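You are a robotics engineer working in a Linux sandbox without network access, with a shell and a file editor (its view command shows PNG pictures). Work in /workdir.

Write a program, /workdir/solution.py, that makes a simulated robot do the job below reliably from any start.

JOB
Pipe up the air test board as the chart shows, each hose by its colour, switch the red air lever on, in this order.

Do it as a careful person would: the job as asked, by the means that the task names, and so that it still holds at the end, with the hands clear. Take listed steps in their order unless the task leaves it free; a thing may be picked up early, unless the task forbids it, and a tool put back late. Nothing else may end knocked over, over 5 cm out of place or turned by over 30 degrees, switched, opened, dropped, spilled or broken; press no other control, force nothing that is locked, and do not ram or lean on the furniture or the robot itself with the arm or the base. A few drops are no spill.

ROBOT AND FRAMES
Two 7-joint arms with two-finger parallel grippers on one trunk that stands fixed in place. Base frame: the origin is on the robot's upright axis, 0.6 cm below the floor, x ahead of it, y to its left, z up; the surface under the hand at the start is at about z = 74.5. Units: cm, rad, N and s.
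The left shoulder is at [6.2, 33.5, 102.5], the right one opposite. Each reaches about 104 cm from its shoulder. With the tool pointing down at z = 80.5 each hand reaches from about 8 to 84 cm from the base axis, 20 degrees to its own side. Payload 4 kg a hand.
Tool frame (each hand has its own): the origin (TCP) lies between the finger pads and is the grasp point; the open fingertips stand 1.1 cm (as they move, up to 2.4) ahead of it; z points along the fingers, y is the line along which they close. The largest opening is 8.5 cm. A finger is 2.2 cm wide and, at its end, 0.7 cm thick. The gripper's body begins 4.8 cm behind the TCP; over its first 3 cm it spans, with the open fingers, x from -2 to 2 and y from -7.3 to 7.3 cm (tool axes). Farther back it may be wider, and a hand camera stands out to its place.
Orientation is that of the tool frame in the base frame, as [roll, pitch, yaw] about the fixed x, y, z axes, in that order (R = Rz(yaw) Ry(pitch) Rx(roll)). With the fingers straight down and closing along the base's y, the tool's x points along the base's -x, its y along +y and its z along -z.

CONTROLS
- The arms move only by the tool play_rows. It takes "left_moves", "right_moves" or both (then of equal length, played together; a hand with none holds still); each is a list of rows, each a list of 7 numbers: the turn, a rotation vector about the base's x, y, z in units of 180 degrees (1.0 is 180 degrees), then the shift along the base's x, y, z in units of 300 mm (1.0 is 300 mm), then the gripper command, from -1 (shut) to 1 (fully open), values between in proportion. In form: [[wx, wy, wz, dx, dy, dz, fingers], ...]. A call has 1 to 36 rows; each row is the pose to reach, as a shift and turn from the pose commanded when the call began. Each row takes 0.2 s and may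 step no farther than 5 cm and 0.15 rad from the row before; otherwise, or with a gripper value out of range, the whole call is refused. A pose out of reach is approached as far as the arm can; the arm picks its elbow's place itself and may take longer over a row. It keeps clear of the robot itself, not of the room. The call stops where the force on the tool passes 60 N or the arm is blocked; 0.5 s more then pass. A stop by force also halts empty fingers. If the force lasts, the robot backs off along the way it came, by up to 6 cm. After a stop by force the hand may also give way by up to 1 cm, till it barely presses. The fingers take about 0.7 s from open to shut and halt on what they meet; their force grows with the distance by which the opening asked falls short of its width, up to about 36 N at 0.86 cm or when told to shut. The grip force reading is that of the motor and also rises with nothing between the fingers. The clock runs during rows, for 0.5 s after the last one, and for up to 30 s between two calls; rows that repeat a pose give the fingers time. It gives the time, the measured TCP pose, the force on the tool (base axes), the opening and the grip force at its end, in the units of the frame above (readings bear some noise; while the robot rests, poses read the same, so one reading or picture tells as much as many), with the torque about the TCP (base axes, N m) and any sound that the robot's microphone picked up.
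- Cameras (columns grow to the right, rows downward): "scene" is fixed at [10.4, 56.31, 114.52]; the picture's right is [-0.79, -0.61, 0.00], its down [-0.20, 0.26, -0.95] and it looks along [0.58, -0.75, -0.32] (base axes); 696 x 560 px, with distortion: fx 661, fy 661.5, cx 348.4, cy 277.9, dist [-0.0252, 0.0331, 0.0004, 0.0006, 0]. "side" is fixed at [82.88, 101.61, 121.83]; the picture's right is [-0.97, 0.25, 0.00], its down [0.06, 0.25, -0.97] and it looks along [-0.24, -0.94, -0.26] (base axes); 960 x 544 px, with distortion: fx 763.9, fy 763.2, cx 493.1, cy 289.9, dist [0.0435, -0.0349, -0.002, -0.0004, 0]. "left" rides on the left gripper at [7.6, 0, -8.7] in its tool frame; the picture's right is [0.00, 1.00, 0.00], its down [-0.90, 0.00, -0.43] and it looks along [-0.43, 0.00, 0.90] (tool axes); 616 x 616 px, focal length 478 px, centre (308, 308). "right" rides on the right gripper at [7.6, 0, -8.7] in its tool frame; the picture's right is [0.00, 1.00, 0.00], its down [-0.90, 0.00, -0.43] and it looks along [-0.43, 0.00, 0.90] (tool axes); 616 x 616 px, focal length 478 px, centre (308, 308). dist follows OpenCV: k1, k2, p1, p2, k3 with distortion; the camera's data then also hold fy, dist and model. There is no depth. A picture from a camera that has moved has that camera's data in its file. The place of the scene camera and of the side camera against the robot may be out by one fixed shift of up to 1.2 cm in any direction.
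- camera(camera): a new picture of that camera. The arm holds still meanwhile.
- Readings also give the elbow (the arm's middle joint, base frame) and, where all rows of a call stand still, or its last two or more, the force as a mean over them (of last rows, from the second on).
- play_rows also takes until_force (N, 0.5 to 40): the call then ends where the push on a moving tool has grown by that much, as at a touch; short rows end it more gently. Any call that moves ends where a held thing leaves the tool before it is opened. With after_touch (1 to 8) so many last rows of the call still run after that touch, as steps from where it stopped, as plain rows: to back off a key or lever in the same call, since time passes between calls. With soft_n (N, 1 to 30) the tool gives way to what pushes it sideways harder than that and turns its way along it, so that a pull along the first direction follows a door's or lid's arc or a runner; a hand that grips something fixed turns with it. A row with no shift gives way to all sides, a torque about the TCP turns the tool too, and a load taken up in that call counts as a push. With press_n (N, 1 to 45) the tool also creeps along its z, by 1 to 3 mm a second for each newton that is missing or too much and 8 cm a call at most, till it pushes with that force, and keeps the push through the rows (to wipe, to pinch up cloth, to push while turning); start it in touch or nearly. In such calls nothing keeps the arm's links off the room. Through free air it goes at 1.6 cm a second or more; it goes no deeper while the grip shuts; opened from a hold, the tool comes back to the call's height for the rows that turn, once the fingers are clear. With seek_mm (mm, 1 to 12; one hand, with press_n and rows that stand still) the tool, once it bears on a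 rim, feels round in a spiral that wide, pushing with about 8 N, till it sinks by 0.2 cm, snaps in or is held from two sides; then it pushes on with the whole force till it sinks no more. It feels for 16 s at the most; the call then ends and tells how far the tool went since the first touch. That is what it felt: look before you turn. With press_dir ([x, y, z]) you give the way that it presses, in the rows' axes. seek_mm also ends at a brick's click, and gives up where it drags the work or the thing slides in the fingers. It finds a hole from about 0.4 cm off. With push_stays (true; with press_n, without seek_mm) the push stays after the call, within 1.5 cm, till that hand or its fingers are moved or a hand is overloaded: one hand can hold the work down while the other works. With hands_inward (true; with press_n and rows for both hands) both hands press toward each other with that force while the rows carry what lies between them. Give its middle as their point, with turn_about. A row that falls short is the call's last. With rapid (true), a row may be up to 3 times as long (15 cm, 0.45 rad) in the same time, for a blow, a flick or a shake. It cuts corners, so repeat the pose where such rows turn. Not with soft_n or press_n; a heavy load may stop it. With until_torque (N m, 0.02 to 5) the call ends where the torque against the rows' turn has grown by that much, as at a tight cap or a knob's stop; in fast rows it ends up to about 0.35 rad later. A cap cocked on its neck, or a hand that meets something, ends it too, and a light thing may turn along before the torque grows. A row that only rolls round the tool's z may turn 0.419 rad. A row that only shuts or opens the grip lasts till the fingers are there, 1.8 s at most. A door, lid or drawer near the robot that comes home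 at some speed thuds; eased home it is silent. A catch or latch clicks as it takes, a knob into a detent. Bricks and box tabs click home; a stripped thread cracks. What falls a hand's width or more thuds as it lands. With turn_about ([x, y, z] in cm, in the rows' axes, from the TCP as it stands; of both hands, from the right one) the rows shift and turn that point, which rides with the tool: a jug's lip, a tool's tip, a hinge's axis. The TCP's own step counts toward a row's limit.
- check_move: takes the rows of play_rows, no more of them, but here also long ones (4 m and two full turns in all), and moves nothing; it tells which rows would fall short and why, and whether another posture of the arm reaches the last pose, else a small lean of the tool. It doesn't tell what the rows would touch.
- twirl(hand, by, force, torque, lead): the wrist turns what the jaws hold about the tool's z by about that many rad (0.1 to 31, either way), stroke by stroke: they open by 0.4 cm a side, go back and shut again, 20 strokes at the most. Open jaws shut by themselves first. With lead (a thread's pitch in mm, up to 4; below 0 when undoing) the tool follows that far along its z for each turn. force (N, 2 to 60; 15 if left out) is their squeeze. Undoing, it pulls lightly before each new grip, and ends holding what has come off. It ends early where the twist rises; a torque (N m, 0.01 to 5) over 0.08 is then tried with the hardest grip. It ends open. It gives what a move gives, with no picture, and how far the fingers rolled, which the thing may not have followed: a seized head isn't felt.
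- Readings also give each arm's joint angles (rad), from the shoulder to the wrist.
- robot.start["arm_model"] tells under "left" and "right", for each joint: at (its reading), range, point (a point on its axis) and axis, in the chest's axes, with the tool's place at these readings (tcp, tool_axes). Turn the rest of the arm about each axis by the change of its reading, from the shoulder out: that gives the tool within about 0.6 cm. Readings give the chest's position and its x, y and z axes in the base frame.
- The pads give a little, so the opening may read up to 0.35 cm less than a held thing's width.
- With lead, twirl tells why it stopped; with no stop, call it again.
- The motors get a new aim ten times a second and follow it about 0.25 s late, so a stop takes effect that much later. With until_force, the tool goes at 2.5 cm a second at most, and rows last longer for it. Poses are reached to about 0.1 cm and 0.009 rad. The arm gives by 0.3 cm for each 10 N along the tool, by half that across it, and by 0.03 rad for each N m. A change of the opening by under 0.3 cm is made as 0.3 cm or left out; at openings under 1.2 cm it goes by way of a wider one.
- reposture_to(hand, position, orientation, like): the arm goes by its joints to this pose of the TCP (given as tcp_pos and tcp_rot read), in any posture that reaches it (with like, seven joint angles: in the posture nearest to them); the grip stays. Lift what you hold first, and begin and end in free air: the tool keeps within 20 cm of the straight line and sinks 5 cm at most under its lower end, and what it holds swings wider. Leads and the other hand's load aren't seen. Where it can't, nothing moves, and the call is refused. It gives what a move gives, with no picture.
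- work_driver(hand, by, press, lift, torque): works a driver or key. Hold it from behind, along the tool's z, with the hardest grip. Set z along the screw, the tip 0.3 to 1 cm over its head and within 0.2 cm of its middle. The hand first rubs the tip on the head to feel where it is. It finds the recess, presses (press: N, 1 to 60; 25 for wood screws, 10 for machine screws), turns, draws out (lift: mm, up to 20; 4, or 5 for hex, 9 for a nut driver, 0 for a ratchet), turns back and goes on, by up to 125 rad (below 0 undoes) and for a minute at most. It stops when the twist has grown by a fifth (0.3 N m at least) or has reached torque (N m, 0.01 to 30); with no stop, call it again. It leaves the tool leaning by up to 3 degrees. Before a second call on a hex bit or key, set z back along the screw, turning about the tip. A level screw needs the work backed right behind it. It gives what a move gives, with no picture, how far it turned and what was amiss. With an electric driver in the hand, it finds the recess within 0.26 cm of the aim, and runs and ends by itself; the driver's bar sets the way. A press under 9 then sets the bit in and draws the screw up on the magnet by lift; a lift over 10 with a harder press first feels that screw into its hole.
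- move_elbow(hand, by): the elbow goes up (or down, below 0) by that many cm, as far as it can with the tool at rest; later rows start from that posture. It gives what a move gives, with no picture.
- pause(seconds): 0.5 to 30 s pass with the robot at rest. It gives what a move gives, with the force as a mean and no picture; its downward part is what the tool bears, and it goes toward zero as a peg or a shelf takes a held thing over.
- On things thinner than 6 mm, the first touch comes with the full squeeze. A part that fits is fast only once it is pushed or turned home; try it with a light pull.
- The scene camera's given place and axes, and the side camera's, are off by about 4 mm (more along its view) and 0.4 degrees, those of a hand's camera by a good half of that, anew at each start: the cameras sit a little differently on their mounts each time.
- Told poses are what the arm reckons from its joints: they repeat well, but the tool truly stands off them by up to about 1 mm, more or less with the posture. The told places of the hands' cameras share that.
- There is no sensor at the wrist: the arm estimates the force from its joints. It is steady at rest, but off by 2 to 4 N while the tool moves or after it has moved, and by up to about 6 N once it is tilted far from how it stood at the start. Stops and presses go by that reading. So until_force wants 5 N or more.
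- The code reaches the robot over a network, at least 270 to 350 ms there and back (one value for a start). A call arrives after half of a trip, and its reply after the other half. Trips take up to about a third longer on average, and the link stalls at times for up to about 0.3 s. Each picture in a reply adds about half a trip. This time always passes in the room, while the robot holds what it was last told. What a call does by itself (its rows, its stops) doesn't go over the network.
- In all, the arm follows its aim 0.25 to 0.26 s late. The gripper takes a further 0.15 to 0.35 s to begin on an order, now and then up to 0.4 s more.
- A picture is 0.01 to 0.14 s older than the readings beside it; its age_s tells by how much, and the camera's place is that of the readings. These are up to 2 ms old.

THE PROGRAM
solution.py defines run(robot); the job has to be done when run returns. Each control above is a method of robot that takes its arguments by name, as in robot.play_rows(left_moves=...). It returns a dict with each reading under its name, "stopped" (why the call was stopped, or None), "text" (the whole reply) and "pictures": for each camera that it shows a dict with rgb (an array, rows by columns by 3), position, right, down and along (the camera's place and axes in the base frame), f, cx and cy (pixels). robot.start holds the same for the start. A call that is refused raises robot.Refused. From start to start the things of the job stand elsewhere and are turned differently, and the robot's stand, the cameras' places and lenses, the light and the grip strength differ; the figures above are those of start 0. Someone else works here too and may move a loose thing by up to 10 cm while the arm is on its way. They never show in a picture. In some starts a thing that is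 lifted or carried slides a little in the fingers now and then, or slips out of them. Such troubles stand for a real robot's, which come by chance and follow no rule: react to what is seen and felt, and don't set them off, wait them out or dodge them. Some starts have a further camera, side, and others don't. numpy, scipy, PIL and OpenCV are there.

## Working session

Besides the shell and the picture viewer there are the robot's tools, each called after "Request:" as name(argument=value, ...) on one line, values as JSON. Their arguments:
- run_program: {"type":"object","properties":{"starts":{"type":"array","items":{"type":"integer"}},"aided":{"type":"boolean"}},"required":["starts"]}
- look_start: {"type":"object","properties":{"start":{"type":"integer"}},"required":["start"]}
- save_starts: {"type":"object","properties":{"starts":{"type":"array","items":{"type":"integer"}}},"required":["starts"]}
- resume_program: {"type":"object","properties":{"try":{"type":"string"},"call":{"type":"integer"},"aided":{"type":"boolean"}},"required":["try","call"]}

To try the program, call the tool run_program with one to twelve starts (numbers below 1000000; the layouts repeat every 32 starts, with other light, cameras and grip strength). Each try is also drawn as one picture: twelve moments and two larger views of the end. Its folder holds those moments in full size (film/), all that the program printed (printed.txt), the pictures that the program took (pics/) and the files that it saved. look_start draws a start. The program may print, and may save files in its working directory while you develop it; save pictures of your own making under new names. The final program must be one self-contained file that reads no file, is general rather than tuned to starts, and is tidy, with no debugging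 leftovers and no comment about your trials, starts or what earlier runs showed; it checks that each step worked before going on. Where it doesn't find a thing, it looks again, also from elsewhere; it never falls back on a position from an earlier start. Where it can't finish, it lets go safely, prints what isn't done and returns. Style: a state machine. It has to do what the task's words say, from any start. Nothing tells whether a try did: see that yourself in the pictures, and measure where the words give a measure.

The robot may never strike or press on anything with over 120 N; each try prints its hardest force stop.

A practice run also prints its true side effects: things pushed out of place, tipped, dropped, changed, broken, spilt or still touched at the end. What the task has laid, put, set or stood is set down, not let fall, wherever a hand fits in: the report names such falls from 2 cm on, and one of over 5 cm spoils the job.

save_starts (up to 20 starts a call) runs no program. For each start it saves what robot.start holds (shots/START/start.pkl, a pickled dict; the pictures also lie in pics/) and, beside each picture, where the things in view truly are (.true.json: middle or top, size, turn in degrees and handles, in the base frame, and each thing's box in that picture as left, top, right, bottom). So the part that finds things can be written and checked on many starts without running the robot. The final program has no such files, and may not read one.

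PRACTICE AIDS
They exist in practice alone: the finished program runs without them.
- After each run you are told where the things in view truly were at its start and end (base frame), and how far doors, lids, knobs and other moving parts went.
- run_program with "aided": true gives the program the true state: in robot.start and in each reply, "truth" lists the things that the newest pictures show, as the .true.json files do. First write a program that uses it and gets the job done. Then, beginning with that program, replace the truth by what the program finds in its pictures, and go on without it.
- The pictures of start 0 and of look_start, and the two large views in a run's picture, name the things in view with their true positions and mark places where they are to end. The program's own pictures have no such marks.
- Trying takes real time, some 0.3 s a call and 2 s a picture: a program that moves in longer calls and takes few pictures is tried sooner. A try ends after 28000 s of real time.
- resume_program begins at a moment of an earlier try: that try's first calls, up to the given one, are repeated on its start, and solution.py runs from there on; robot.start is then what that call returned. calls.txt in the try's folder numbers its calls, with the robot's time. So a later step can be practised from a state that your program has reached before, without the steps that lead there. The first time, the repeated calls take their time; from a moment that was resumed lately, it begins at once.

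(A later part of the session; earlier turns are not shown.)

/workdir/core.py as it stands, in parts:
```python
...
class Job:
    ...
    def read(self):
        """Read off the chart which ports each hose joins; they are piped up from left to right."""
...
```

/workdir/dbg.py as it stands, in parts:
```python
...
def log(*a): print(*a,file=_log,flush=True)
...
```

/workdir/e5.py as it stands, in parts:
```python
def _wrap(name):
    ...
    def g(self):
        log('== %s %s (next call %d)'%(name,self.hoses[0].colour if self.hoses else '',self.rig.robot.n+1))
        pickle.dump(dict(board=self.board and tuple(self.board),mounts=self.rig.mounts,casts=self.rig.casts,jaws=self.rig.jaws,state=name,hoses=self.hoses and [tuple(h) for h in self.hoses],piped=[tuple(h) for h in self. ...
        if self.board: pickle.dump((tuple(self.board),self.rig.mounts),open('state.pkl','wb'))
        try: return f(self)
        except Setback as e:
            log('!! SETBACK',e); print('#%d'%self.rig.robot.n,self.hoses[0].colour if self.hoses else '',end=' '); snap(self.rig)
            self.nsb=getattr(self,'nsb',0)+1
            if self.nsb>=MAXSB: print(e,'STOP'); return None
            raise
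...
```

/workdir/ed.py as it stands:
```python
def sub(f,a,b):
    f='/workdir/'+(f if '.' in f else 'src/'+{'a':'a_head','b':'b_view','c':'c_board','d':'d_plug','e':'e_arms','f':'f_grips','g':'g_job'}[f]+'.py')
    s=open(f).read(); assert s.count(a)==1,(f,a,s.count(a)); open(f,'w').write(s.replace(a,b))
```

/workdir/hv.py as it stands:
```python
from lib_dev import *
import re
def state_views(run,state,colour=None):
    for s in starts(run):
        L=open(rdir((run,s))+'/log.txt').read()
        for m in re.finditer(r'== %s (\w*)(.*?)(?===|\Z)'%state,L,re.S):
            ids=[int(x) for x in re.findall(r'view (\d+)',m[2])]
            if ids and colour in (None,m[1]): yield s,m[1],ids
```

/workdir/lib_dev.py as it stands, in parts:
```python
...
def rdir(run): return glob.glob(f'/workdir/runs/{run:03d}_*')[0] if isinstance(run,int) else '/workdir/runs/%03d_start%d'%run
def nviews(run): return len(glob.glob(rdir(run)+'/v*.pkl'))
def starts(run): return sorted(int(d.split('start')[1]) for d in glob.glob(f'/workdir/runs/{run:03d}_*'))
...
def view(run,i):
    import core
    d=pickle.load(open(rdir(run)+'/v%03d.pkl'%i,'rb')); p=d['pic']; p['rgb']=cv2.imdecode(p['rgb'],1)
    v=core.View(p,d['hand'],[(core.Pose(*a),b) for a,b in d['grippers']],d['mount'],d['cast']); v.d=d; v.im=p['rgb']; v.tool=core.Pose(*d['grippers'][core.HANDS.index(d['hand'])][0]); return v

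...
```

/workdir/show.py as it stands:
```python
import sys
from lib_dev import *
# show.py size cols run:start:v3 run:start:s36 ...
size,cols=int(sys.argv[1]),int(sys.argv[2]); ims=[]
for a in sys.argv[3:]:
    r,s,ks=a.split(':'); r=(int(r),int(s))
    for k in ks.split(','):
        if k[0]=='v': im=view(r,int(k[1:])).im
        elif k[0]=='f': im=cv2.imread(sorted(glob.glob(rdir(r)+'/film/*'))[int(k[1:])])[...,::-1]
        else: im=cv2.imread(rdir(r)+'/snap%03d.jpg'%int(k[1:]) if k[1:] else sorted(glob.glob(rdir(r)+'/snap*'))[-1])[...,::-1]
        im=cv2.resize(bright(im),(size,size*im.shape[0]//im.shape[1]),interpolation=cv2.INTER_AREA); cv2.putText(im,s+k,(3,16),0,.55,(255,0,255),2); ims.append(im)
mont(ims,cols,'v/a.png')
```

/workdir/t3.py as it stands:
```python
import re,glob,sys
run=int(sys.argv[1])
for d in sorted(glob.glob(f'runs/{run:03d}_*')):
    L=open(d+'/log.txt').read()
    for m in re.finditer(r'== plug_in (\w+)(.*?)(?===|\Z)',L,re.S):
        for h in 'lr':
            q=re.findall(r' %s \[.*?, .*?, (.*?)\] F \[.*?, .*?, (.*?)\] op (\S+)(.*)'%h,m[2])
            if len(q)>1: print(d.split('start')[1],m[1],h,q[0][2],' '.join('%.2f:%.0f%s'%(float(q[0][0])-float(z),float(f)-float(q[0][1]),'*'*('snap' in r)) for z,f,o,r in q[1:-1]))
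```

```bash
cd /workdir; cat lg.sh; grep -n "==\|!!" runs/018_start19/log.txt | cut -c1-90 | tr '\n' ';' | sed 's/(next call /#/g'; echo; grep -n "==\|!!" runs/018_start4/log.txt | cut -c1-70| tail -42 | tr '\n' ';' | sed 's/(next call /#/g'; grep -n "force" runs/018_start19/log.txt | cut -c1-300 | head -3
```

```text
# lg.sh run start from to
awk -v a=$3 -v b=$4 '/^  #[0-9]+/{n=substr($1,2)+0} n>=a && n<=b' /workdir/runs/$(printf %03d $1)_start$2/log.txt | sed -E 's/array\(//g; s/\),//g; s/ +/ /g; s/\[ /[/g; s/, / /g; s/([0-9]\.[0-9]{2})[0-9]+/\1/g; s/reposture_to it found no way there; nothing moved//' | cut -c1-${5:-190}
1:== survey  #1);18:== read  #17);21:== find yellow #19);28:== pick yellow #21);41:!! SETBACK a move was stopped (stopped in row 4 (left hand): the held thing left the to;42:== regain yellow #30);47:== find yellow #34);55:== pick yellow #37);68:== hold_out yellow #45);85:== take yellow #57);101:== let_go yellow #66);109:== hold_out yellow #71);133:== take yellow #88);153:== line_up yellow #97);157:== carry yellow #98);161:== plug_in yellow #99);222:!! SETBACK the right hand has lost its hold;223:== regain yellow #159);226:== let_go yellow #161);231:== hold_out yellow #165);255:== take yellow #182);271:== line_up yellow #191);275:== carry yellow #192);278:== plug_in yellow #193);316:== withdraw blue #227);321:== find blue #230);328:== pick blue #234);341:== hold_out blue #242);363:== take blue #255);384:== let_go blue #264);392:== hold_out blue #269);414:== take blue #286);434:== line_up blue #295);438:== carry blue #296);441:== plug_in blue #297);463:== withdraw green #316);468:== find green #319);475:== pick green #323);488:== hold_out green #331);506:== take green #344);522:== let_go green #353);530:== hold_out green #358);553:== take green #375);569:==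 line_up green #384);573:== carry green #385);577:!! SETBACK the right hand has lost its hold;578:== regain green #387);582:== let_go green #389);587:== hold_out green #393);603:!! SETBACK the free plug does not show;604:== regain green #410);609:== hold_out green #414);621:!! SETBACK the free plug does not show;622:== regain green #427);627:== hold_out green #431);639:!! SETBACK the free plug does not show;
333:== carry blue #220);336:== plug_in blue #221);361:== withdraw green #244);366:== find green #247);373:== pick green #251);387:== hold_out green #260);405:== take green #272);421:== let_go green #281);429:== hold_out green #286);451:== take green #303);467:== line_up green #312);471:== carry green #313);474:== plug_in green #314);500:== withdraw red #338);505:== find red #341);514:== pick red #347);527:== hold_out red #355);545:== take red #368);561:== let_go red #377);569:== hold_out red #382);595:== take red #400);611:== line_up red #409);616:!! SETBACK the right hand has lost its hold;617:== regain red #411);620:== let_go red #413);625:== hold_out red #417);643:== take red #430);659:== line_up red #439);663:== carry red #440);667:!! SETBACK the right hand has lost its hold;668:== regain red #442);671:== let_go red #444);676:!! SETBACK a pose is out of the right hand's reach;677:== regain red #449);680:== hold_out red #451);700:== take red #464);716:== line_up red #473);720:== carry red #474);724:!! SETBACK a move was stopped (stopped in row 19 (left hand): the ;725:== regain red #476);732:== hold_out red #481);740:!! SETBACK a move was stopped (stopped in row 8 (right hand): the ;579:  #388 play t866 l [50.99, 1.71, 94.93] F [1.2, 0.5, -1.5] op 1.43 q [ 1.48  0.53  0.72  2.1  -1.54 -0.3   0.8 ] {'stopped': 'stopped in row 16 (left hand): the force on the tool passed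 its limit at 69 N (the readings are from after the stop); the commanded pose is now the measured one', 'stops 
580:  #388 play t866 r [60.6, -10.56, 98.91] F [4.9, -3.5, -0.4] op 0.48 q [-0.04  0.62  0.03  1.67 -1.22  1.08  2.15] {'stopped': 'stopped in row 16 (left hand): the force on the tool passed its limit at 69 N (the readings are from after the stop); the commanded pose is now the measured one', 'stop
```

```bash
cd /workdir && sh lg.sh 18 19 96 160 130 | grep -v " l \[" | awk 'NR<12 || NR%2==0' | head -50; echo ......; sh lg.sh 18 19 383 410 170
```

```text
== line_up yellow (next call 97)
 #97 play t237 r [41.86 -16.75 95.27] F [2.3 -2.0 0.6] op 1.39 q [-0.39 0.53 -0.16 2.08 -1.01 1.14 2.54] 
 HELD left [-0.1 0.04 -0.02] tilt true 1 est 0
== carry yellow (next call 98)
 #98 play t243 r [60.54 3.12 86.03] F [3.7 -2.1 1.0] op 1.12 q [0.07 1.03 -0.2 1.32 -1.03 1.04 2.18] 
 HELD right [-1.87 0.13 -3.55] tilt true 26 est 0
== plug_in yellow (next call 99)
 #99 play t245 r [60.53 3.17 82.54] F [2.3 -2.7 1.4] op 1.12 q [0.07 1.09 -0.21 1.32 -1.03 1. 2.22] 
 #112 play t268 r [60.53 3.11 81.53] F [2.9 -1.9 1.3] op 1.12 q [0.07 1.11 -0.21 1.31 -1.03 0.99 2.24] 
 #113 play t270 r [60.56 3.19 81.12] F [2.3 -1.8 1.0] op 1.12 q [0.08 1.11 -0.19 1.31 -1.05 1. 2.25] 
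 #114 play t271 r [60.51 3.16 80.73] F [2.7 -2.1 0.8] op 1.12 q [0.08 1.12 -0.19 1.31 -1.05 1. 2.26] 
 #115 play t273 r [60.55 3.24 80.31] F [2.8 -2.2 0.4] op 1.12 q [0.08 1.13 -0.19 1.31 -1.05 0.99 2.26] 
 #117 play t276 r [60.54 3.21 80.12] F [0.4 -5.3 9.3] op 1.12 q [0.07 1.14 -0.2 1.31 -1.05 0.99 2.27] 
 #119 play t278 r [60.53 3.2 80.11] F [2.3 -4.0 18.1] op 1.12 q [0.07 1.14 -0.2 1.31 -1.06 0.99 2.28] 
 #121 play t281 r [60.53 3.2 80.11] F [1.3 -3.9 28.8] op 1.12 q [0.07 1.14 -0.2 1.31 -1.06 0.99 2.28] 
 #123 play t286 r [60.57 3.2 80.1] F [0.1 -3.9 34.4] op 1.12 q [0.07 1.14 -0.21 1.3 -1.04 0.99 2.27] 
 #125 play t290 r [60.57 3.21 80.1] F [0.0 -3.6 38.2] op 1.12 q [0.07 1.14 -0.21 1.3 -1.05 0.99 2.28] 
 #127 play t294 r [60.58 3.22 80.1] F [-0.1 -4.3 43.8] op 1.12 q [0.06 1.15 -0.22 1.3 -1.04 0.99 2.27] 
 #129 play t298 r [60.56 3.23 80.1] F [0.6 -3.7 48.9] op 1.12 q [0.07 1.14 -0.21 1.31 -1.05 0.98 2.28] 
 #131 play t303 r [60.68 3.2 80.12] F [2.0 -2.5 2.8] op 1.12 q [0.05 1.15 -0.24 1.3 -1.03 0.97 2.27] {'stopped': 'stopped in row 3
 #133 play t306 r [60.5 3.47 82.68] F [3.5 -3.1 -0.4] op 1.12 q [0.06 1.09 -0.23 1.31 -1.01 0.99 2.21] {'stops so far': 1}
 #135 play t310 r [60.5 3.49 81.21] F [3.3 -2.2 0.7] op 1.12 q [0.06 1.12 -0.24 1.31 -1.01 0.97 2.23] {'stops so far': 1}
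 #137 play t313 r [60.5 3.57 80.42] F [3.4 -1.8 0.8] op 1.12 q [0.06 1.14 -0.24 1.31 -1.02 0.97 2.24] {'stops so far': 1}
 #139 play t316 r [60.5 3.58 80.12] F [1.2 -4.4 10.3] op 1.12 q [0.07 1.13 -0.23 1.31 -1.03 0.96 2.25] {'stops so far': 1}
 #141 play t318 r [60.52 3.55 80.1] F [3.0 -4.2 19.2] op 1.12 q [0.06 1.15 -0.23 1.3 -1.03 0.98 2.26] {'stops so far': 1}
 #143 play t323 r [60.57 3.57 80.12] F [0.1 -5.0 25.1] op 1.09 q [0.05 1.15 -0.25 1.3 -1.02 0.97 2.26] {'stops so far': 1}
 #145 play t327 r [60.55 3.6 80.13] F [2.0 -4.4 29.2] op 1.09 q [0.06 1.14 -0.23 1.31 -1.03 0.96 2.26] {'stops so far': 1}
 #147 play t331 r [60.55 3.59 80.12] F [-0.4 -5.1 34.6] op 1.09 q [0.05 1.15 -0.25 1.3 -1.02 0.96 2.26] {'stops so far': 1}
 #149 play t336 r [60.54 3.6 80.12] F [-0.4 -5.0 39.3] op 1.12 q [0.06 1.15 -0.24 1.3 -1.03 0.96 2.26] {'stops so far': 1}
 #151 play t340 r [60.53 3.62 80.12] F [0.7 -4.6 43.9] op 1.12 q [0.06 1.15 -0.25 1.3 -1.01 0.96 2.25] {'stops so far': 1}
 #153 play t344 r [60.52 3.62 80.11] F [3.3 -4.3 47.7] op 1.12 q [0.06 1.15 -0.24 1.31 -1.03 0.96 2.26] {'stops so far': 1}
 #155 play t349 r [60.56 3.64 80.11] F [-0.1 -4.2 55.5] op 1.09 q [0.05 1.15 -0.25 1.29 -1.01 0.96 2.24] {'stops so far': 1}
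 #157 play t354 r [60.67 2.75 82.66] F [3.8 -0.7 0.9] op 1.09 q [0.05 1.09 -0.23 1.32 -1. 0.99 2.21] {'stops so far': 1}
== regain yellow (next call 159)
== let_go yellow (next call 161)
......
 #383 play t850 l [38.5 -16.51 90.32] F [-2.2 0.5 -2.5] op 1.43 q [0.34 0.89 -0.24 1.93 1.42 -0.99 -0.8 ] {'stops so far': 1}
== line_up green (next call 384)
 #384 play t854 l [34.69 -13.91 95.11] F [2.0 0.4 -2.1] op 1.43 q [1.74 0.58 0.36 1.99 -1.74 -0.72 0.76] {'stops so far': 1}
 #384 play t854 r [40.15 -22.85 95.15] F [3.2 -2.0 1.3] op 1.5 q [-0.37 0.53 0.09 2.07 -0.94 1.33 2.66] {'stops so far': 1}
 HELD left [-0.03 -0.01 0.21] tilt true 1 est 0
== carry green (next call 385)
 #385 play t860 l [51.51 1.57 85.97] F [1.2 -0.4 -2.2] op 1.43 q [1.3 0.78 0.43 2.19 -0.94 -0.63 0. ] {'stops so far': 1}
 #385 play t860 r [60.53 -10.48 85.98] F [4.0 -2.5 3.1] op 0.48 q [-0.07 0.86 -0.02 1.74 -1.39 0.97 2.48] {'stops so far': 1}
 HELD right [-2.73 -0.71 3.43] tilt true 10 est 0
!! SETBACK the right hand has lost its hold
== regain green (next call 387)
 #388 play t866 l [50.99 1.71 94.93] F [1.2 0.5 -1.5] op 1.43 q [1.48 0.53 0.72 2.1 -1.54 -0.3 0.8 ] {'stopped': 'stopped in row 16 (left hand): the force on the tool pas
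 #388 play t866 r [60.6 -10.56 98.91] F [4.9 -3.5 -0.4] op 0.48 q [-0.04 0.62 0.03 1.67 -1.22 1.08 2.15] {'stopped': 'stopped in row 16 (left hand): the force on the tool
 HELD right [-2.7 -0.31 3.52] tilt true 4 est 1
== let_go green (next call 389)
 #389 play t869 r [60.54 -10.51 98.83] F [3.9 -2.9 -0.4] op 5.0 q [-0.04 0.62 0.03 1.67 -1.22 1.08 2.15] {'stops so far': '2 the hardest at 69 N'}
 #390 play t870 r [61.24 -17.66 102.09] F [3.2 -1.3 0.7] op 5.0 q [-0.15 0.6 0.07 1.57 -1.12 1.24 2.09] {'stops so far': '2 the hardest at 69 N'}
 #391 play t873 r [61.22 -37.64 102.17] F [4.9 -2.2 1.6] op 5.0 q [-0.47 0.76 0.14 1.27 -1. 1.6 2.15] {'stops so far': '2 the hardest at 69 N'}
 #392 repo t878 r [44.05 -41.93 105.48] F [0.8 0.4 2.4] op 5.0 q [-0.31 0.06 0.06 1.8 -0.2 1.09 0.8 ] {'stops so far': '2 the hardest at 69 N'}
== hold_out green (next call 393)
 #393 play t879 l [51.0 1.71 94.93] F [0.0 1.1 -2.1] op 1.43 q [1.35 0.45 0.67 2.1 -1.56 -0.16 0.93] {'stops so far': '2 the hardest at 69 N'}
 #394 play t880 l [50.99 1.72 94.84] F [0.2 1.2 -1.4] op 1.43 q [1.02 0.36 0.38 2.09 -1.75 -0.09 1.26] {'stops so far': '2 the hardest at 69 N'}
 #395 play t882 l [50.95 1.69 94.89] F [-1.0 1.0 -1.8] op 1.43 q [0.98 0.36 0.46 2.11 -1.68 0.16 1.28] {'stops so far': '2 the hardest at 69 N'}
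 #396 play t883 l [50.98 1.71 94.87] F [-0.5 0.5 -1.5] op 1.43 q [0.78 0.36 0.37 2.11 -1.67 0.34 1.37] {'stops so far': '2 the hardest at 69 N'}
 #397 play t886 l [33.07 0.13 101.04] F [0.0 0.3 -1.5] op 1.43 q [1.53 0.41 0.94 1.62 -0.34 1.29 -0.12] {'stops so far': '2 the hardest at 69 N'}
 #398 repo t889 l [32.96 0.0 100.93] F [0.0 0.9 0.0] op 1.43 q [0.89 0.32 0. 1.6 -0. 1.23 -0.83] {'stops so far': '2 the hardest at 69 N'}
 #399 play t891 r [43.98 -42.0 105.48] F [0.4 -0.3 2.2] op 8.47 q [-0.31 0.06 0.07 1.8 -0.2 1.09 0.8 ] {'stops so far': '2 the hardest at 69 N'}
 #400 repo t901 r [37.64 -29.43 103.53] F [6.9 -2.1 -0.4] op 8.47 q [-0.7 0.68 0.01 1.96 2.27 -1.77 -0.38] {'stops so far': '2 the hardest at 69 N'}
 #401 play t903 r [37.55 -20.97 97.9] F [4.9 -3.2 0.6] op 8.47 q [-0.57 0.77 -0.05 2.13 2.13 -1.53 -0.22] {'stops so far': '2 the hardest at 69 N'}
 #402 view 58 right
 #403 play t906 l [35.91 2.75 100.97] F [1.1 0.3 -1.4] op 1.43 q [0.69 0.32 -0.13 1.6 0.04 1.22 0.01] {'stops so far': '2 the hardest at 69 N'}
 #405 view 59 right
 #406 play t911 l [39.63 2.57 100.97] F [1.1 0.5 -0.1] op 1.43 q [0.55 0.39 -0.27 1.5 0.11 1.26 0.79] {'stops so far': '2 the hardest at 69 N'}
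 #408 view 60 right
 find_free_plug in tool None bend -45 err None exp err [-2.1 -5.5 -7.04]
!! SETBACK the free plug does not show
== regain green (next call 410)
```

```bash
cd /workdir && ls runs/018_start19 | grep snap | tr '\n' ' '; grep "view" runs/018_start19/log.txt | tail -9 | tr '\n' ' '; python3 show.py 500 3 18:19:s158,s386,s409,v56,v57,v58
```

```text
snap029.jpg snap158.jpg snap386.jpg snap409.jpg snap426.jpg snap443.jpg snap444.jpg   #402 view 58 right   #405 view 59 right   #408 view 60 right   #419 view 61 right   #422 view 62 right   #425 view 63 right   #436 view 64 right   #439 view 65 right   #442 view 66 right 
```

```bash
cd /workdir && python3 show.py 500 3 18:19:s158,s386,s409,v58,v59,v60
```

```text
(no output)
```

View /workdir/v/a.png

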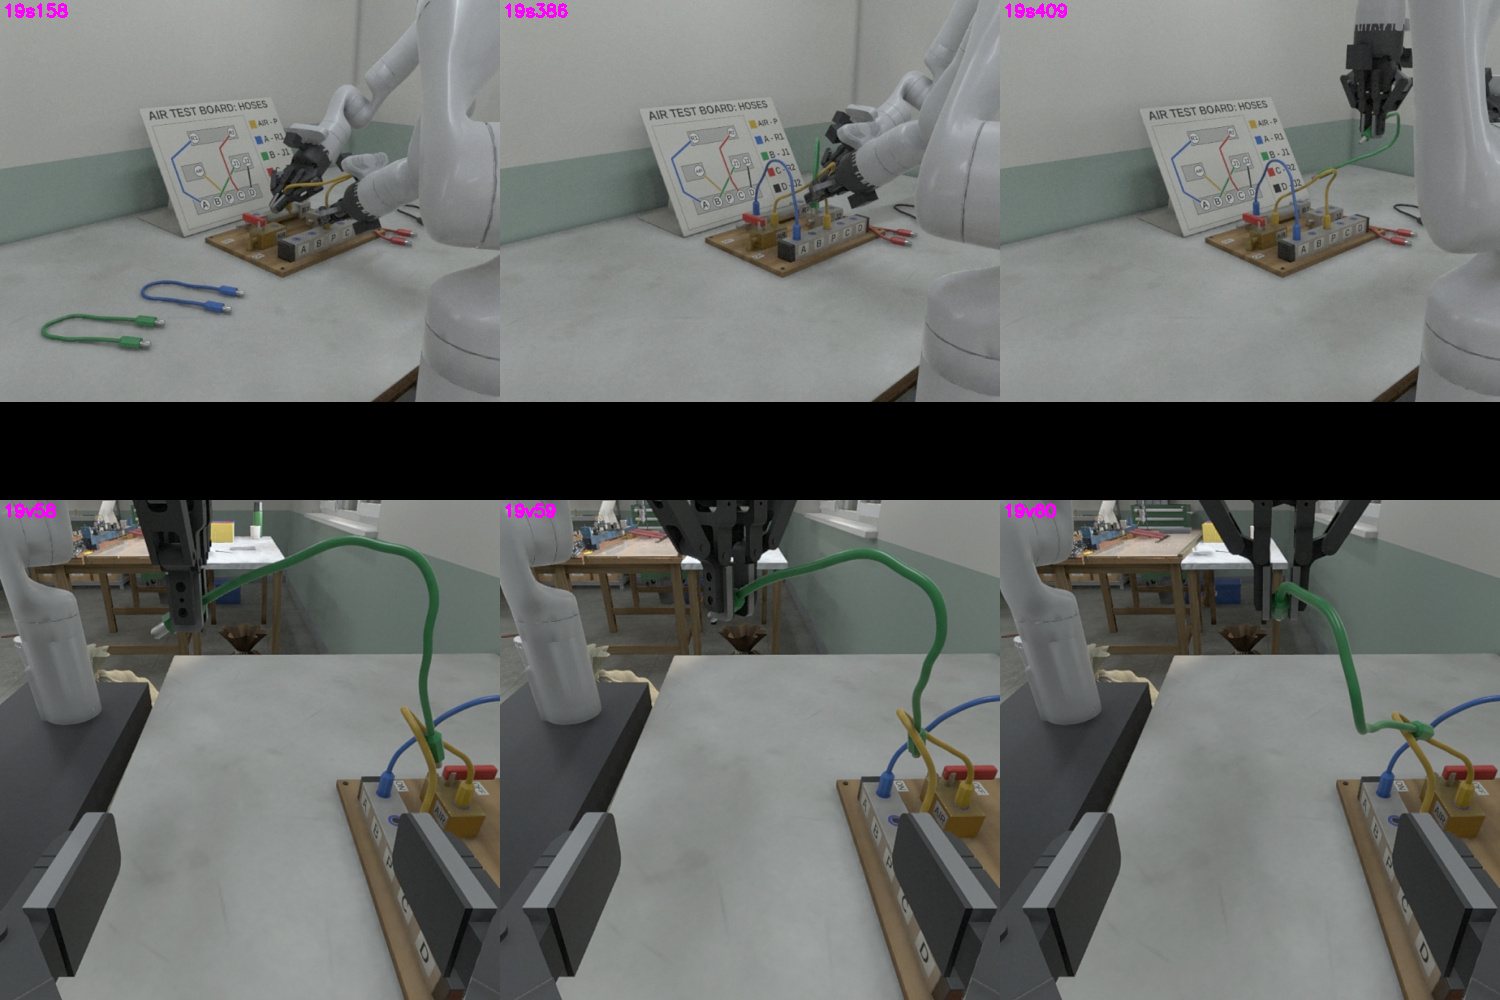

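```bash
cd /workdir && sh lg.sh 18 4 439 450 200; echo ....; sh lg.sh 18 4 473 488 200; echo ...; sh lg.sh 18 23 355 356 300; python3 show.py 500 3 18:4:s448,s475,s488
```

```text
 #439 play t996 l [38.79 -16.59 95.32] F [-0.4 0.7 -0.6] op 1.44 q [1.76 0.66 0.54 1.87 1.29 0.58 -2.24] 
 #439 play t996 r [48.33 -20.17 95.28] F [-0.5 -2.2 -0.2] op 1.4 q [-0.27 0.62 0.05 1.84 2.15 -1.32 -0.67] 
 HELD right [-0.09 -0.02 0.04] tilt true 1 est 0
== carry red (next call 440)
 #440 play t1003 l [56.09 -34.84 85.93] F [-1.1 0.0 -1.2] op 1.4 q [1.29 1.25 0.26 0.76 0.9 0.84 -1.64] 
 #440 play t1003 r [71.21 -43.97 86.03] F [-1.3 -0.7 -0.4] op 0.47 q [-0.49 1.12 0.19 1.07 1.96 -1.41 -0.94] 
 HELD right [-1.41 0.01 2.52] tilt true 5 est 0
!! SETBACK the right hand has lost its hold
== regain red (next call 442)
 #443 play t1009 l [56.06 -34.89 103.42] F [-0.2 0.8 -3.4] op 1.4 q [1.25 1.08 0.17 0.56 0.8 1.07 -1.3 ] 
 #443 play t1009 r [71.22 -44.05 103.52] F [0.8 0.8 -0.1] op 0.47 q [-0.48 0.91 0.23 0.93 1.99 -1.59 -1.24] 
== let_go red (next call 444)
 #444 play t1012 r [71.21 -44.05 103.5] F [0.9 0.6 -0.1] op 5.04 q [-0.48 0.91 0.23 0.94 1.99 -1.59 -1.24] 
 #445 play t1013 r [71.92 -48.95 106.81] F [-1.0 -0.8 -1.9] op 5.04 q [-0.56 1. 0.23 0.62 1.97 -1.74 -1.41] 
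 #446 play t1015 r [71.81 -55.1 106.79] F [-0.3 -1.5 -0.9] op 5.04 q [-0.69 1.26 0.25 0.04 1.84 -1.91 -1.68] {'right hand out of reach approached as far as the arm can': 'row 3 (row 3: joint 4 at its 
 #447 REFUSED  {'hand': 'right' 'position': [44.0 -42.0 105.56] 'like': [-0.36 0.06 0.00 1.80 -0.19 1.08 0.79] 'orientation': [3.14 -0.26 0.34]}
!! SETBACK a pose is out of the right hand's reach
== regain red (next call 449)
 #450 play t1022 l [56.06 -34.83 103.59] F [0.8 1.0 -3.1] op 1.4 q [1.25 1.08 0.17 0.56 0.8 1.07 -1.29] 
 #450 play t1022 r [71.81 -55.12 106.73] F [-0.5 -1.3 -1.0] op 5.0 q [-0.69 1.26 0.25 0.04 1.84 -1.91 -1.68] 
== hold_out red (next call 451)
....
 #473 play t1067 l [38.73 -16.57 95.24] F [-0.7 1.2 -1.6] op 1.4 q [1.75 0.66 0.53 1.88 1.32 0.58 -2.27] 
 #473 play t1067 r [48.42 -20.2 95.26] F [-0.4 -0.9 2.5] op 1.4 q [-0.26 0.62 0.06 1.84 2.14 -1.33 -0.65] 
 HELD right [-0.11 -0.02 0.12] tilt true 1 est 0
== carry red (next call 474)
 #474 play t1072 l [44.23 -38.11 87.41] F [0.8 0.6 0.4] op 0.0 q [1.47 1.11 0.28 1.05 1.02 0.71 -1.78] {'stopped': 'stopped in row 19 (left hand): the held thing left the tool; the commanded pose is n
 #474 play t1072 r [53.95 -45.14 87.41] F [0.0 0.0 -0.5] op 1.4 q [-0.64 0.88 0.21 1.64 2.05 -1.4 -0.55] {'stopped': 'stopped in row 19 (left hand): the held thing left the tool; the commanded pose is
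 HELD left [0.08 1.17 6.62] tilt true 13 est 0
!! SETBACK a move was stopped (stopped in row 19 (left hand): the held thing left the tool; the commanded pose is now the measured one)
== regain red (next call 476)
 HELD left [0.63 1.2 7.16] tilt true 16 est 0
 #477 play t1076 l [44.22 -38.12 87.42] F [0.6 0.7 0.2] op 2.81 q [1.47 1.11 0.28 1.05 1.02 0.71 -1.78] 
 #478 play t1078 l [38.75 -36.11 91.23] F [-0.6 0.9 -0.5] op 2.81 q [1.46 0.98 0.05 1.19 1.23 0.87 -1.91] 
 #479 play t1082 l [38.7 -36.19 103.55] F [-0.6 1.0 -2.1] op 2.81 q [1.43 0.84 -0.02 1.06 1.1 1. -1.62] 
 #479 play t1082 r [53.94 -45.07 103.62] F [-0.8 -0.1 -1.6] op 1.4 q [-0.62 0.61 0.24 1.52 2.12 -1.6 -0.88] 
 #480 play t1084 l [38.73 -21.13 103.56] F [1.0 1.0 -0.2] op 2.81 q [1.42 0.52 0.04 1.69 1.31 0.83 -1.95] 
== hold_out red (next call 481)
 #481 play t1086 r [57.62 -46.07 103.64] F [0.0 1.0 -1.6] op 1.4 q [-0.25 0.25 0.34 1.87 2.2 -0.75 -1.1 ] 
 #482 play t1088 r [57.54 -46.04 103.71] F [-0.4 1.8 -3.4] op 1.4 q [-0.02 0.14 0.33 2.08 2.26 -0.21 -1.27] 
 #483 play t1089 r [57.6 -46.04 103.69] F [0.8 1.3 -3.0] op 1.4 q [0.07 0.14 0.31 2.16 2.24 0.04 -1.32] 
 #484 play t1090 r [57.62 -46.08 103.71] F [-0.8 1.7 -4.3] op 1.4 q [0.15 0.17 0.26 2.23 2.23 0.33 -1.4 ] 
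 #485 play t1095 r [40.26 -21.25 101.49] F [14.4 -30.0 6.1] op 1.4 q [0.33 0.16 0.02 1.79 -0.02 1.19 0.05] 
 #486 REFUSED  {'hand': 'right' 'position': [39.28 -19.67 101.06] 'like': [0.37 0.16 -0.00 1.79 0.00 1.17 -0.77] 'orientation': [3.14 0.0 -0.39]}
 #487 play t1099 r [40.08 -21.32 101.3] F [-0.2 -3.8 0.6] op 1.4 q [0.45 0.17 0.08 1.79 0.06 1.19 -0.74] {'stopped': 'stopped in row 8 (right hand): the arm was blocked (hand on the other arm); the co
!! SETBACK a move was stopped (stopped in row 8 (right hand): the arm was blocked (hand on the other arm); the commanded pose is now the measured one)
...
 #355 play t743 l [48.58 -5.06 103.95] F [0.9 -0.6 0.0] op 2.64 q [1.39 0.28 0.53 2.12 -1.11 -0.32 0.72] 
 #355 play t743 r [59.22 -30.89 104.52] F [-0.9 0.5 0.7] op 2.59 q [-0.46 0.53 0.02 1.64 -1.07 1.3 2.12] 
!! SETBACK the left hand fell short of its aim
== regain red (next call 357)
```

View /workdir/v/a.png

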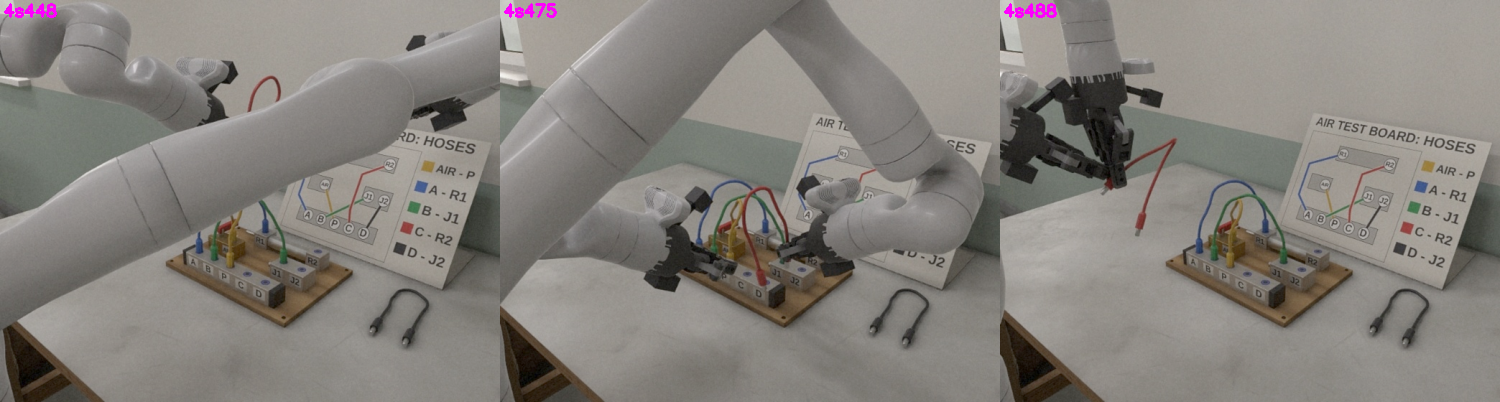

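```bash
cd /workdir && cat > t15.py <<'E'
from hv import *
import sys
good=[];snapd=[];endd=[];snapF=[]
for run in map(int,sys.argv[1:]):
  for s in starts(run):
    L=open(rdir((run,s))+'/log.txt').read(); op={}; pop={}; st=''; o=[]; last={}
    for ln in L.split('\n'):
        m=re.match(r'== (\w+) (\w*)',ln)
        if m:
            st=m[1]+' '+m[2][:3]
            if m[1]=='withdraw': good+=list(op.values()); last={}
            if m[1] in('let_go','regain'): last={h:d for h,d in last.items() if d<1}
        m=re.match(r'  #(\d+) \w+ t\d+ (\w) .* op (\S+)',ln)
        if m: pop[m[2]]=op.get(m[2]); op[m[2]]=float(m[3]); n=m[1]
        m=re.match(r' +HELD (\w)\w+ \[(.*?)\]',ln)
        if m:
            d=np.array(m[2].split(),float)
            if np.linalg.norm(d)>.55 and last.get(m[1],0)<.55: o.append('#%s %s %s %s op %s>%s'%(n,st,m[1],d.round(1),pop[m[1]],op[m[1]]))
            last[m[1]]=np.linalg.norm(d)
    if o: print(run,s,' | '.join(o))
    for m in re.finditer(r'== plug_in (\w+)(.*?)(?===|\Z)',L,re.S):
        for h in 'lr':
            q=re.findall(r' %s \[.*?, .*?, (.*?)\] F \[.*?, .*?, (.*?)\] op (\S+)(.*)'%h,m[2])
            k=[i for i,x in enumerate(q) if 'snap' in x[3]]
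            if k: snapd.append(float(q[0][0])-float(q[k[0]][0])-.5); endd.append(float(q[0][0])-min(float(x[0]) for x in q)-.5); snapF.append(max(float(x[1]) for x in q[:k[0]+1])-float(q[0][1]))
for n,x in (('op',good),('snap depth',snapd),('end depth',endd),('F',snapF)): print(n,len(x),np.percentile(x,[0,1,5,50,95,99,100]))
E
python3 t15.py 15 16 17 18
```

```text
15 4 #177 carry blu l [ 0.5 -1.4  6.6] op 1.4>0.0 | #177 regain blu l [-0.5 -1.3  5.6] op 1.4>0.0
16 1 #28 pick yel l [-0.  -0.   0.8] op 1.39>1.39 | #334 regain red r [4.4 4.4 3.7] op 3.6>0.0 | #360 regain red r [ 2.   5.8 -0.1] op 3.67>0.0
16 2 #304 pick gre l [ 4.6  0.2 -0.1] op 0.45>0.45
16 7 #337 line_up red r [-3.4  0.5  1. ] op 1.43>0.45
16 9 #395 pick bla r [-3.1 -0.   9.4] op 1.41>0.0
16 10 #362 line_up red r [-3.   0.1  0.7] op 1.43>0.44
16 11 #347 regain red l [4.6 2.5 2.4] op 3.65>0.0
16 14 #240 hold_out gre l [ 0.5  0.  -0.2] op 1.36>1.41 | #370 hold_out red l [ 0.6  0.2 -0.2] op 1.43>1.43 | #393 line_up red r [-3.2 -0.   1.2] op 1.41>0.44 | #422 carry red l [ 0.5  0.3 -0.2] op 1.41>1.41 | #483 hold_out bla l [ 0.6  0.1 -0. ] op 1.47>1.47 | #496 hold_out bla l [ 0.6  0.  -0.1] op 1.47>1.47 | #508 carry bla l [ 0.6  0.3 -0.1] op 1.47>1.47
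17 13 #116 pick blu l [-0.4 -0.1  0.8] op 1.28>1.28 | #144 pick blu l [ 0.1 -0.   0.8] op 1.4>1.4
17 16 #358 carry red r [-2.3  0.  -0.4] op 1.45>0.43 | #425 pick bla r [ 0.1 -0.  -0.6] op 1.35>1.49
17 17 #266 carry gre l [-1.9  1.   4.3] op 1.44>0.0 | #266 regain gre l [-1.2  2.3  4.6] op 1.44>0.0
17 19 #355 carry red r [-1.8  0.4  0.6] op 1.5>1.36 | #360 line_up red r [-1.9  0.3  0.6] op 1.33>1.33 | #366 line_up red r [-1.9  0.4  0.5] op 1.29>1.29 | #380 plug_in red r [-2.1  0.3  0.1] op 1.19>1.19 | #383 regain red r [-2.5 -0.   0. ] op 1.19>0.48
18 1 #28 pick yel l [-0.1 -0.1  0.5] op 1.39>1.39
18 4 #89 line_up yel r [-2.5 -0.1 -2.8] op 1.44>0.22 | #409 line_up red r [-3.4  0.1  2.4] op 1.44>0.43 | #440 carry red r [-1.4  0.   2.5] op 1.4>0.47 | #474 carry red l [0.1 1.2 6.6] op 1.4>0.0 | #474 regain red l [0.6 1.2 7.2] op 1.4>0.0
18 5 #233 let_go gre r [-2.2 -0.   1.3] op 1.48>0.48
18 19 #28 pick yel l [-0.4  0.2  7.1] op 1.39>0.0 | #98 carry yel r [-1.9  0.1 -3.6] op 1.39>1.12 | #385 carry gre r [-2.7 -0.7  3.4] op 1.5>0.48 | #388 regain gre r [-2.7 -0.3  3.5] op 0.48>0.48
op 328 [1.35 1.36 1.37 1.44 1.48 1.49 1.5 ]
snap depth 329 [1.13 1.18 1.24 1.4  1.56 1.64 1.79]
end depth 329 [1.14 1.25 1.31 1.45 1.62 1.84 1.94]
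F 329 [12.2  15.23 17.   23.2  27.8  30.16 48.  ]
```

```bash
cd /workdir && python3 t3.py 18 | grep -E "^1 (black|red|yellow)|:(3[5-9]|4[0-9]) .*\*" | cut -c1-260; for r in 15 16 17; do python3 t3.py $r | grep -E ":(3[3-9]|4[0-9]) .*\*" | cut -c1-260; done; python3 - <<'E'
import sys; sys.path.insert(0,'/workdir')
from lib_dev import *
r=(18,1); n=nviews(r)
for i in (n-7,n-5):
  print([(t['name'][:3],t['centre'],t.get('tilt')) for t in view(r,i).d['truth'] if 'plug' in t['name']])
print([t for t in view(r,n-5).d['truth'] if 'black hose plug' in t['name']])
E
grep seat runs/018_start1/log.txt
```

```text
1 yellow l 1.45 0.84:3 1.00:5 1.27:8 1.38:11 1.43:16 1.54:20 1.92:20* 1.92:24
1 yellow r 1.45 0.70:4 0.96:6 1.10:10 1.24:16 1.41:19 1.70:21* 1.75:26
1 red l 1.45 0.80:2 0.93:8 1.28:7 1.33:13 1.36:17 1.46:23 1.62:23 1.92:24* 1.97:23 1.97:27
1 red r 1.45 0.82:5 0.88:9 1.26:10 1.33:15 1.38:19 1.42:23 1.48:27 1.90:18* 1.93:24 1.94:26 1.95:32
1 black l 1.48 0.87:4 1.01:7 1.32:8 1.41:10 1.46:15 1.53:18 1.80:20 1.99:24* 2.00:28
1 black r 1.45 0.81:4 0.93:10 1.30:10 1.35:16 1.51:21 1.52:28 1.62:22 1.62:29 1.76:28 1.75:35 1.80:36 1.80:43 1.82:40* 1.82:48
1 black r 1.45 0.88:5 0.94:8 1.29:10 1.36:15 1.43:22 1.58:25 1.69:22 1.68:30 1.78:29 1.78:35 1.82:31* 1.82:39
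14 black r 1.43 0.76:4 0.94:10 1.28:8 1.35:14 1.43:18 1.49:21 1.50:27 1.80:23 1.80:28 1.80:28 1.80:34 1.81:34 1.80:37 1.82:40 1.81:44 1.81:42 1.81:48 1.81:47* 1.81:52
[('yel', [59.4, -6.5, 80.1], 1), ('yel', [51.3, -13.3, 80.0], 1), ('blu', [67.3, -8.9, 80.0], 0), ('blu', [51.4, -4.5, 80.0], 1), ('gre', [59.2, -20.1, 80.0], 0), ('gre', [51.4, -8.9, 80.0], 0), ('red', [51.3, -17.7, 80.1], 2), ('red', [67.1, -22.9, 80.1], 2), ('bla', [51.2, -22.1, 80.0], 1), ('bla', [59.1, -24.6, 80.2], 2)]
[('yel', [59.4, -6.5, 80.1], 1), ('yel', [51.3, -13.3, 80.0], 1), ('blu', [67.3, -8.9, 80.0], 0), ('blu', [51.4, -4.5, 80.0], 1), ('gre', [59.2, -20.1, 80.0], 0), ('gre', [51.4, -8.9, 80.0], 0), ('red', [51.3, -17.7, 80.1], 2), ('red', [67.1, -22.9, 80.1], 2), ('bla', [51.2, -22.1, 80.0], 1), ('bla', [59.1, -24.6, 80.2], 2)]
[{'name': 'black hose plug', 'centre': [51.2, -22.1, 80.0], 'size': [1.5, 1.5, 4.4], 'yaw': 1.0, 'tilt': 1, 'foot_top_z': [77.8, 82.3]}, {'name': 'black hose plug', 'centre': [59.1, -24.6, 80.2], 'size': [1.5, 1.5, 4.4], 'yaw': 0.0, 'tilt': 2, 'foot_top_z': [78.0, 82.5]}]
seat yellow {'left': array([-0.1 ,  0.39, -0.02,  0.08]), 'right': array([0.13, 0.06, 0.34, 0.02, 0.  ])}
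seat blue {'left': array([ 0.  , -0.14,  0.01, -0.11, -0.08]), 'right': array([-0.1 , -0.11, -0.14, -0.21, -0.15, -0.28])}
seat green {'left': array([ 0.07, -0.09, -0.1 , -0.09, -0.2 ]), 'right': array([-0.01,  0.04, -0.16, -0.11, -0.21])}
seat red {'left': array([-0.09,  0.29, -0.05, -0.05, -0.2 ]), 'right': array([-0.09, -0.25, -0.07, -0.17, -0.23])}
seat black {'left': array([-0.23,  0.67, -0.12,  0.88,  0.07, -0.1 ]), 'right': array([-0.19, -0.11, -0.3 ])}
```

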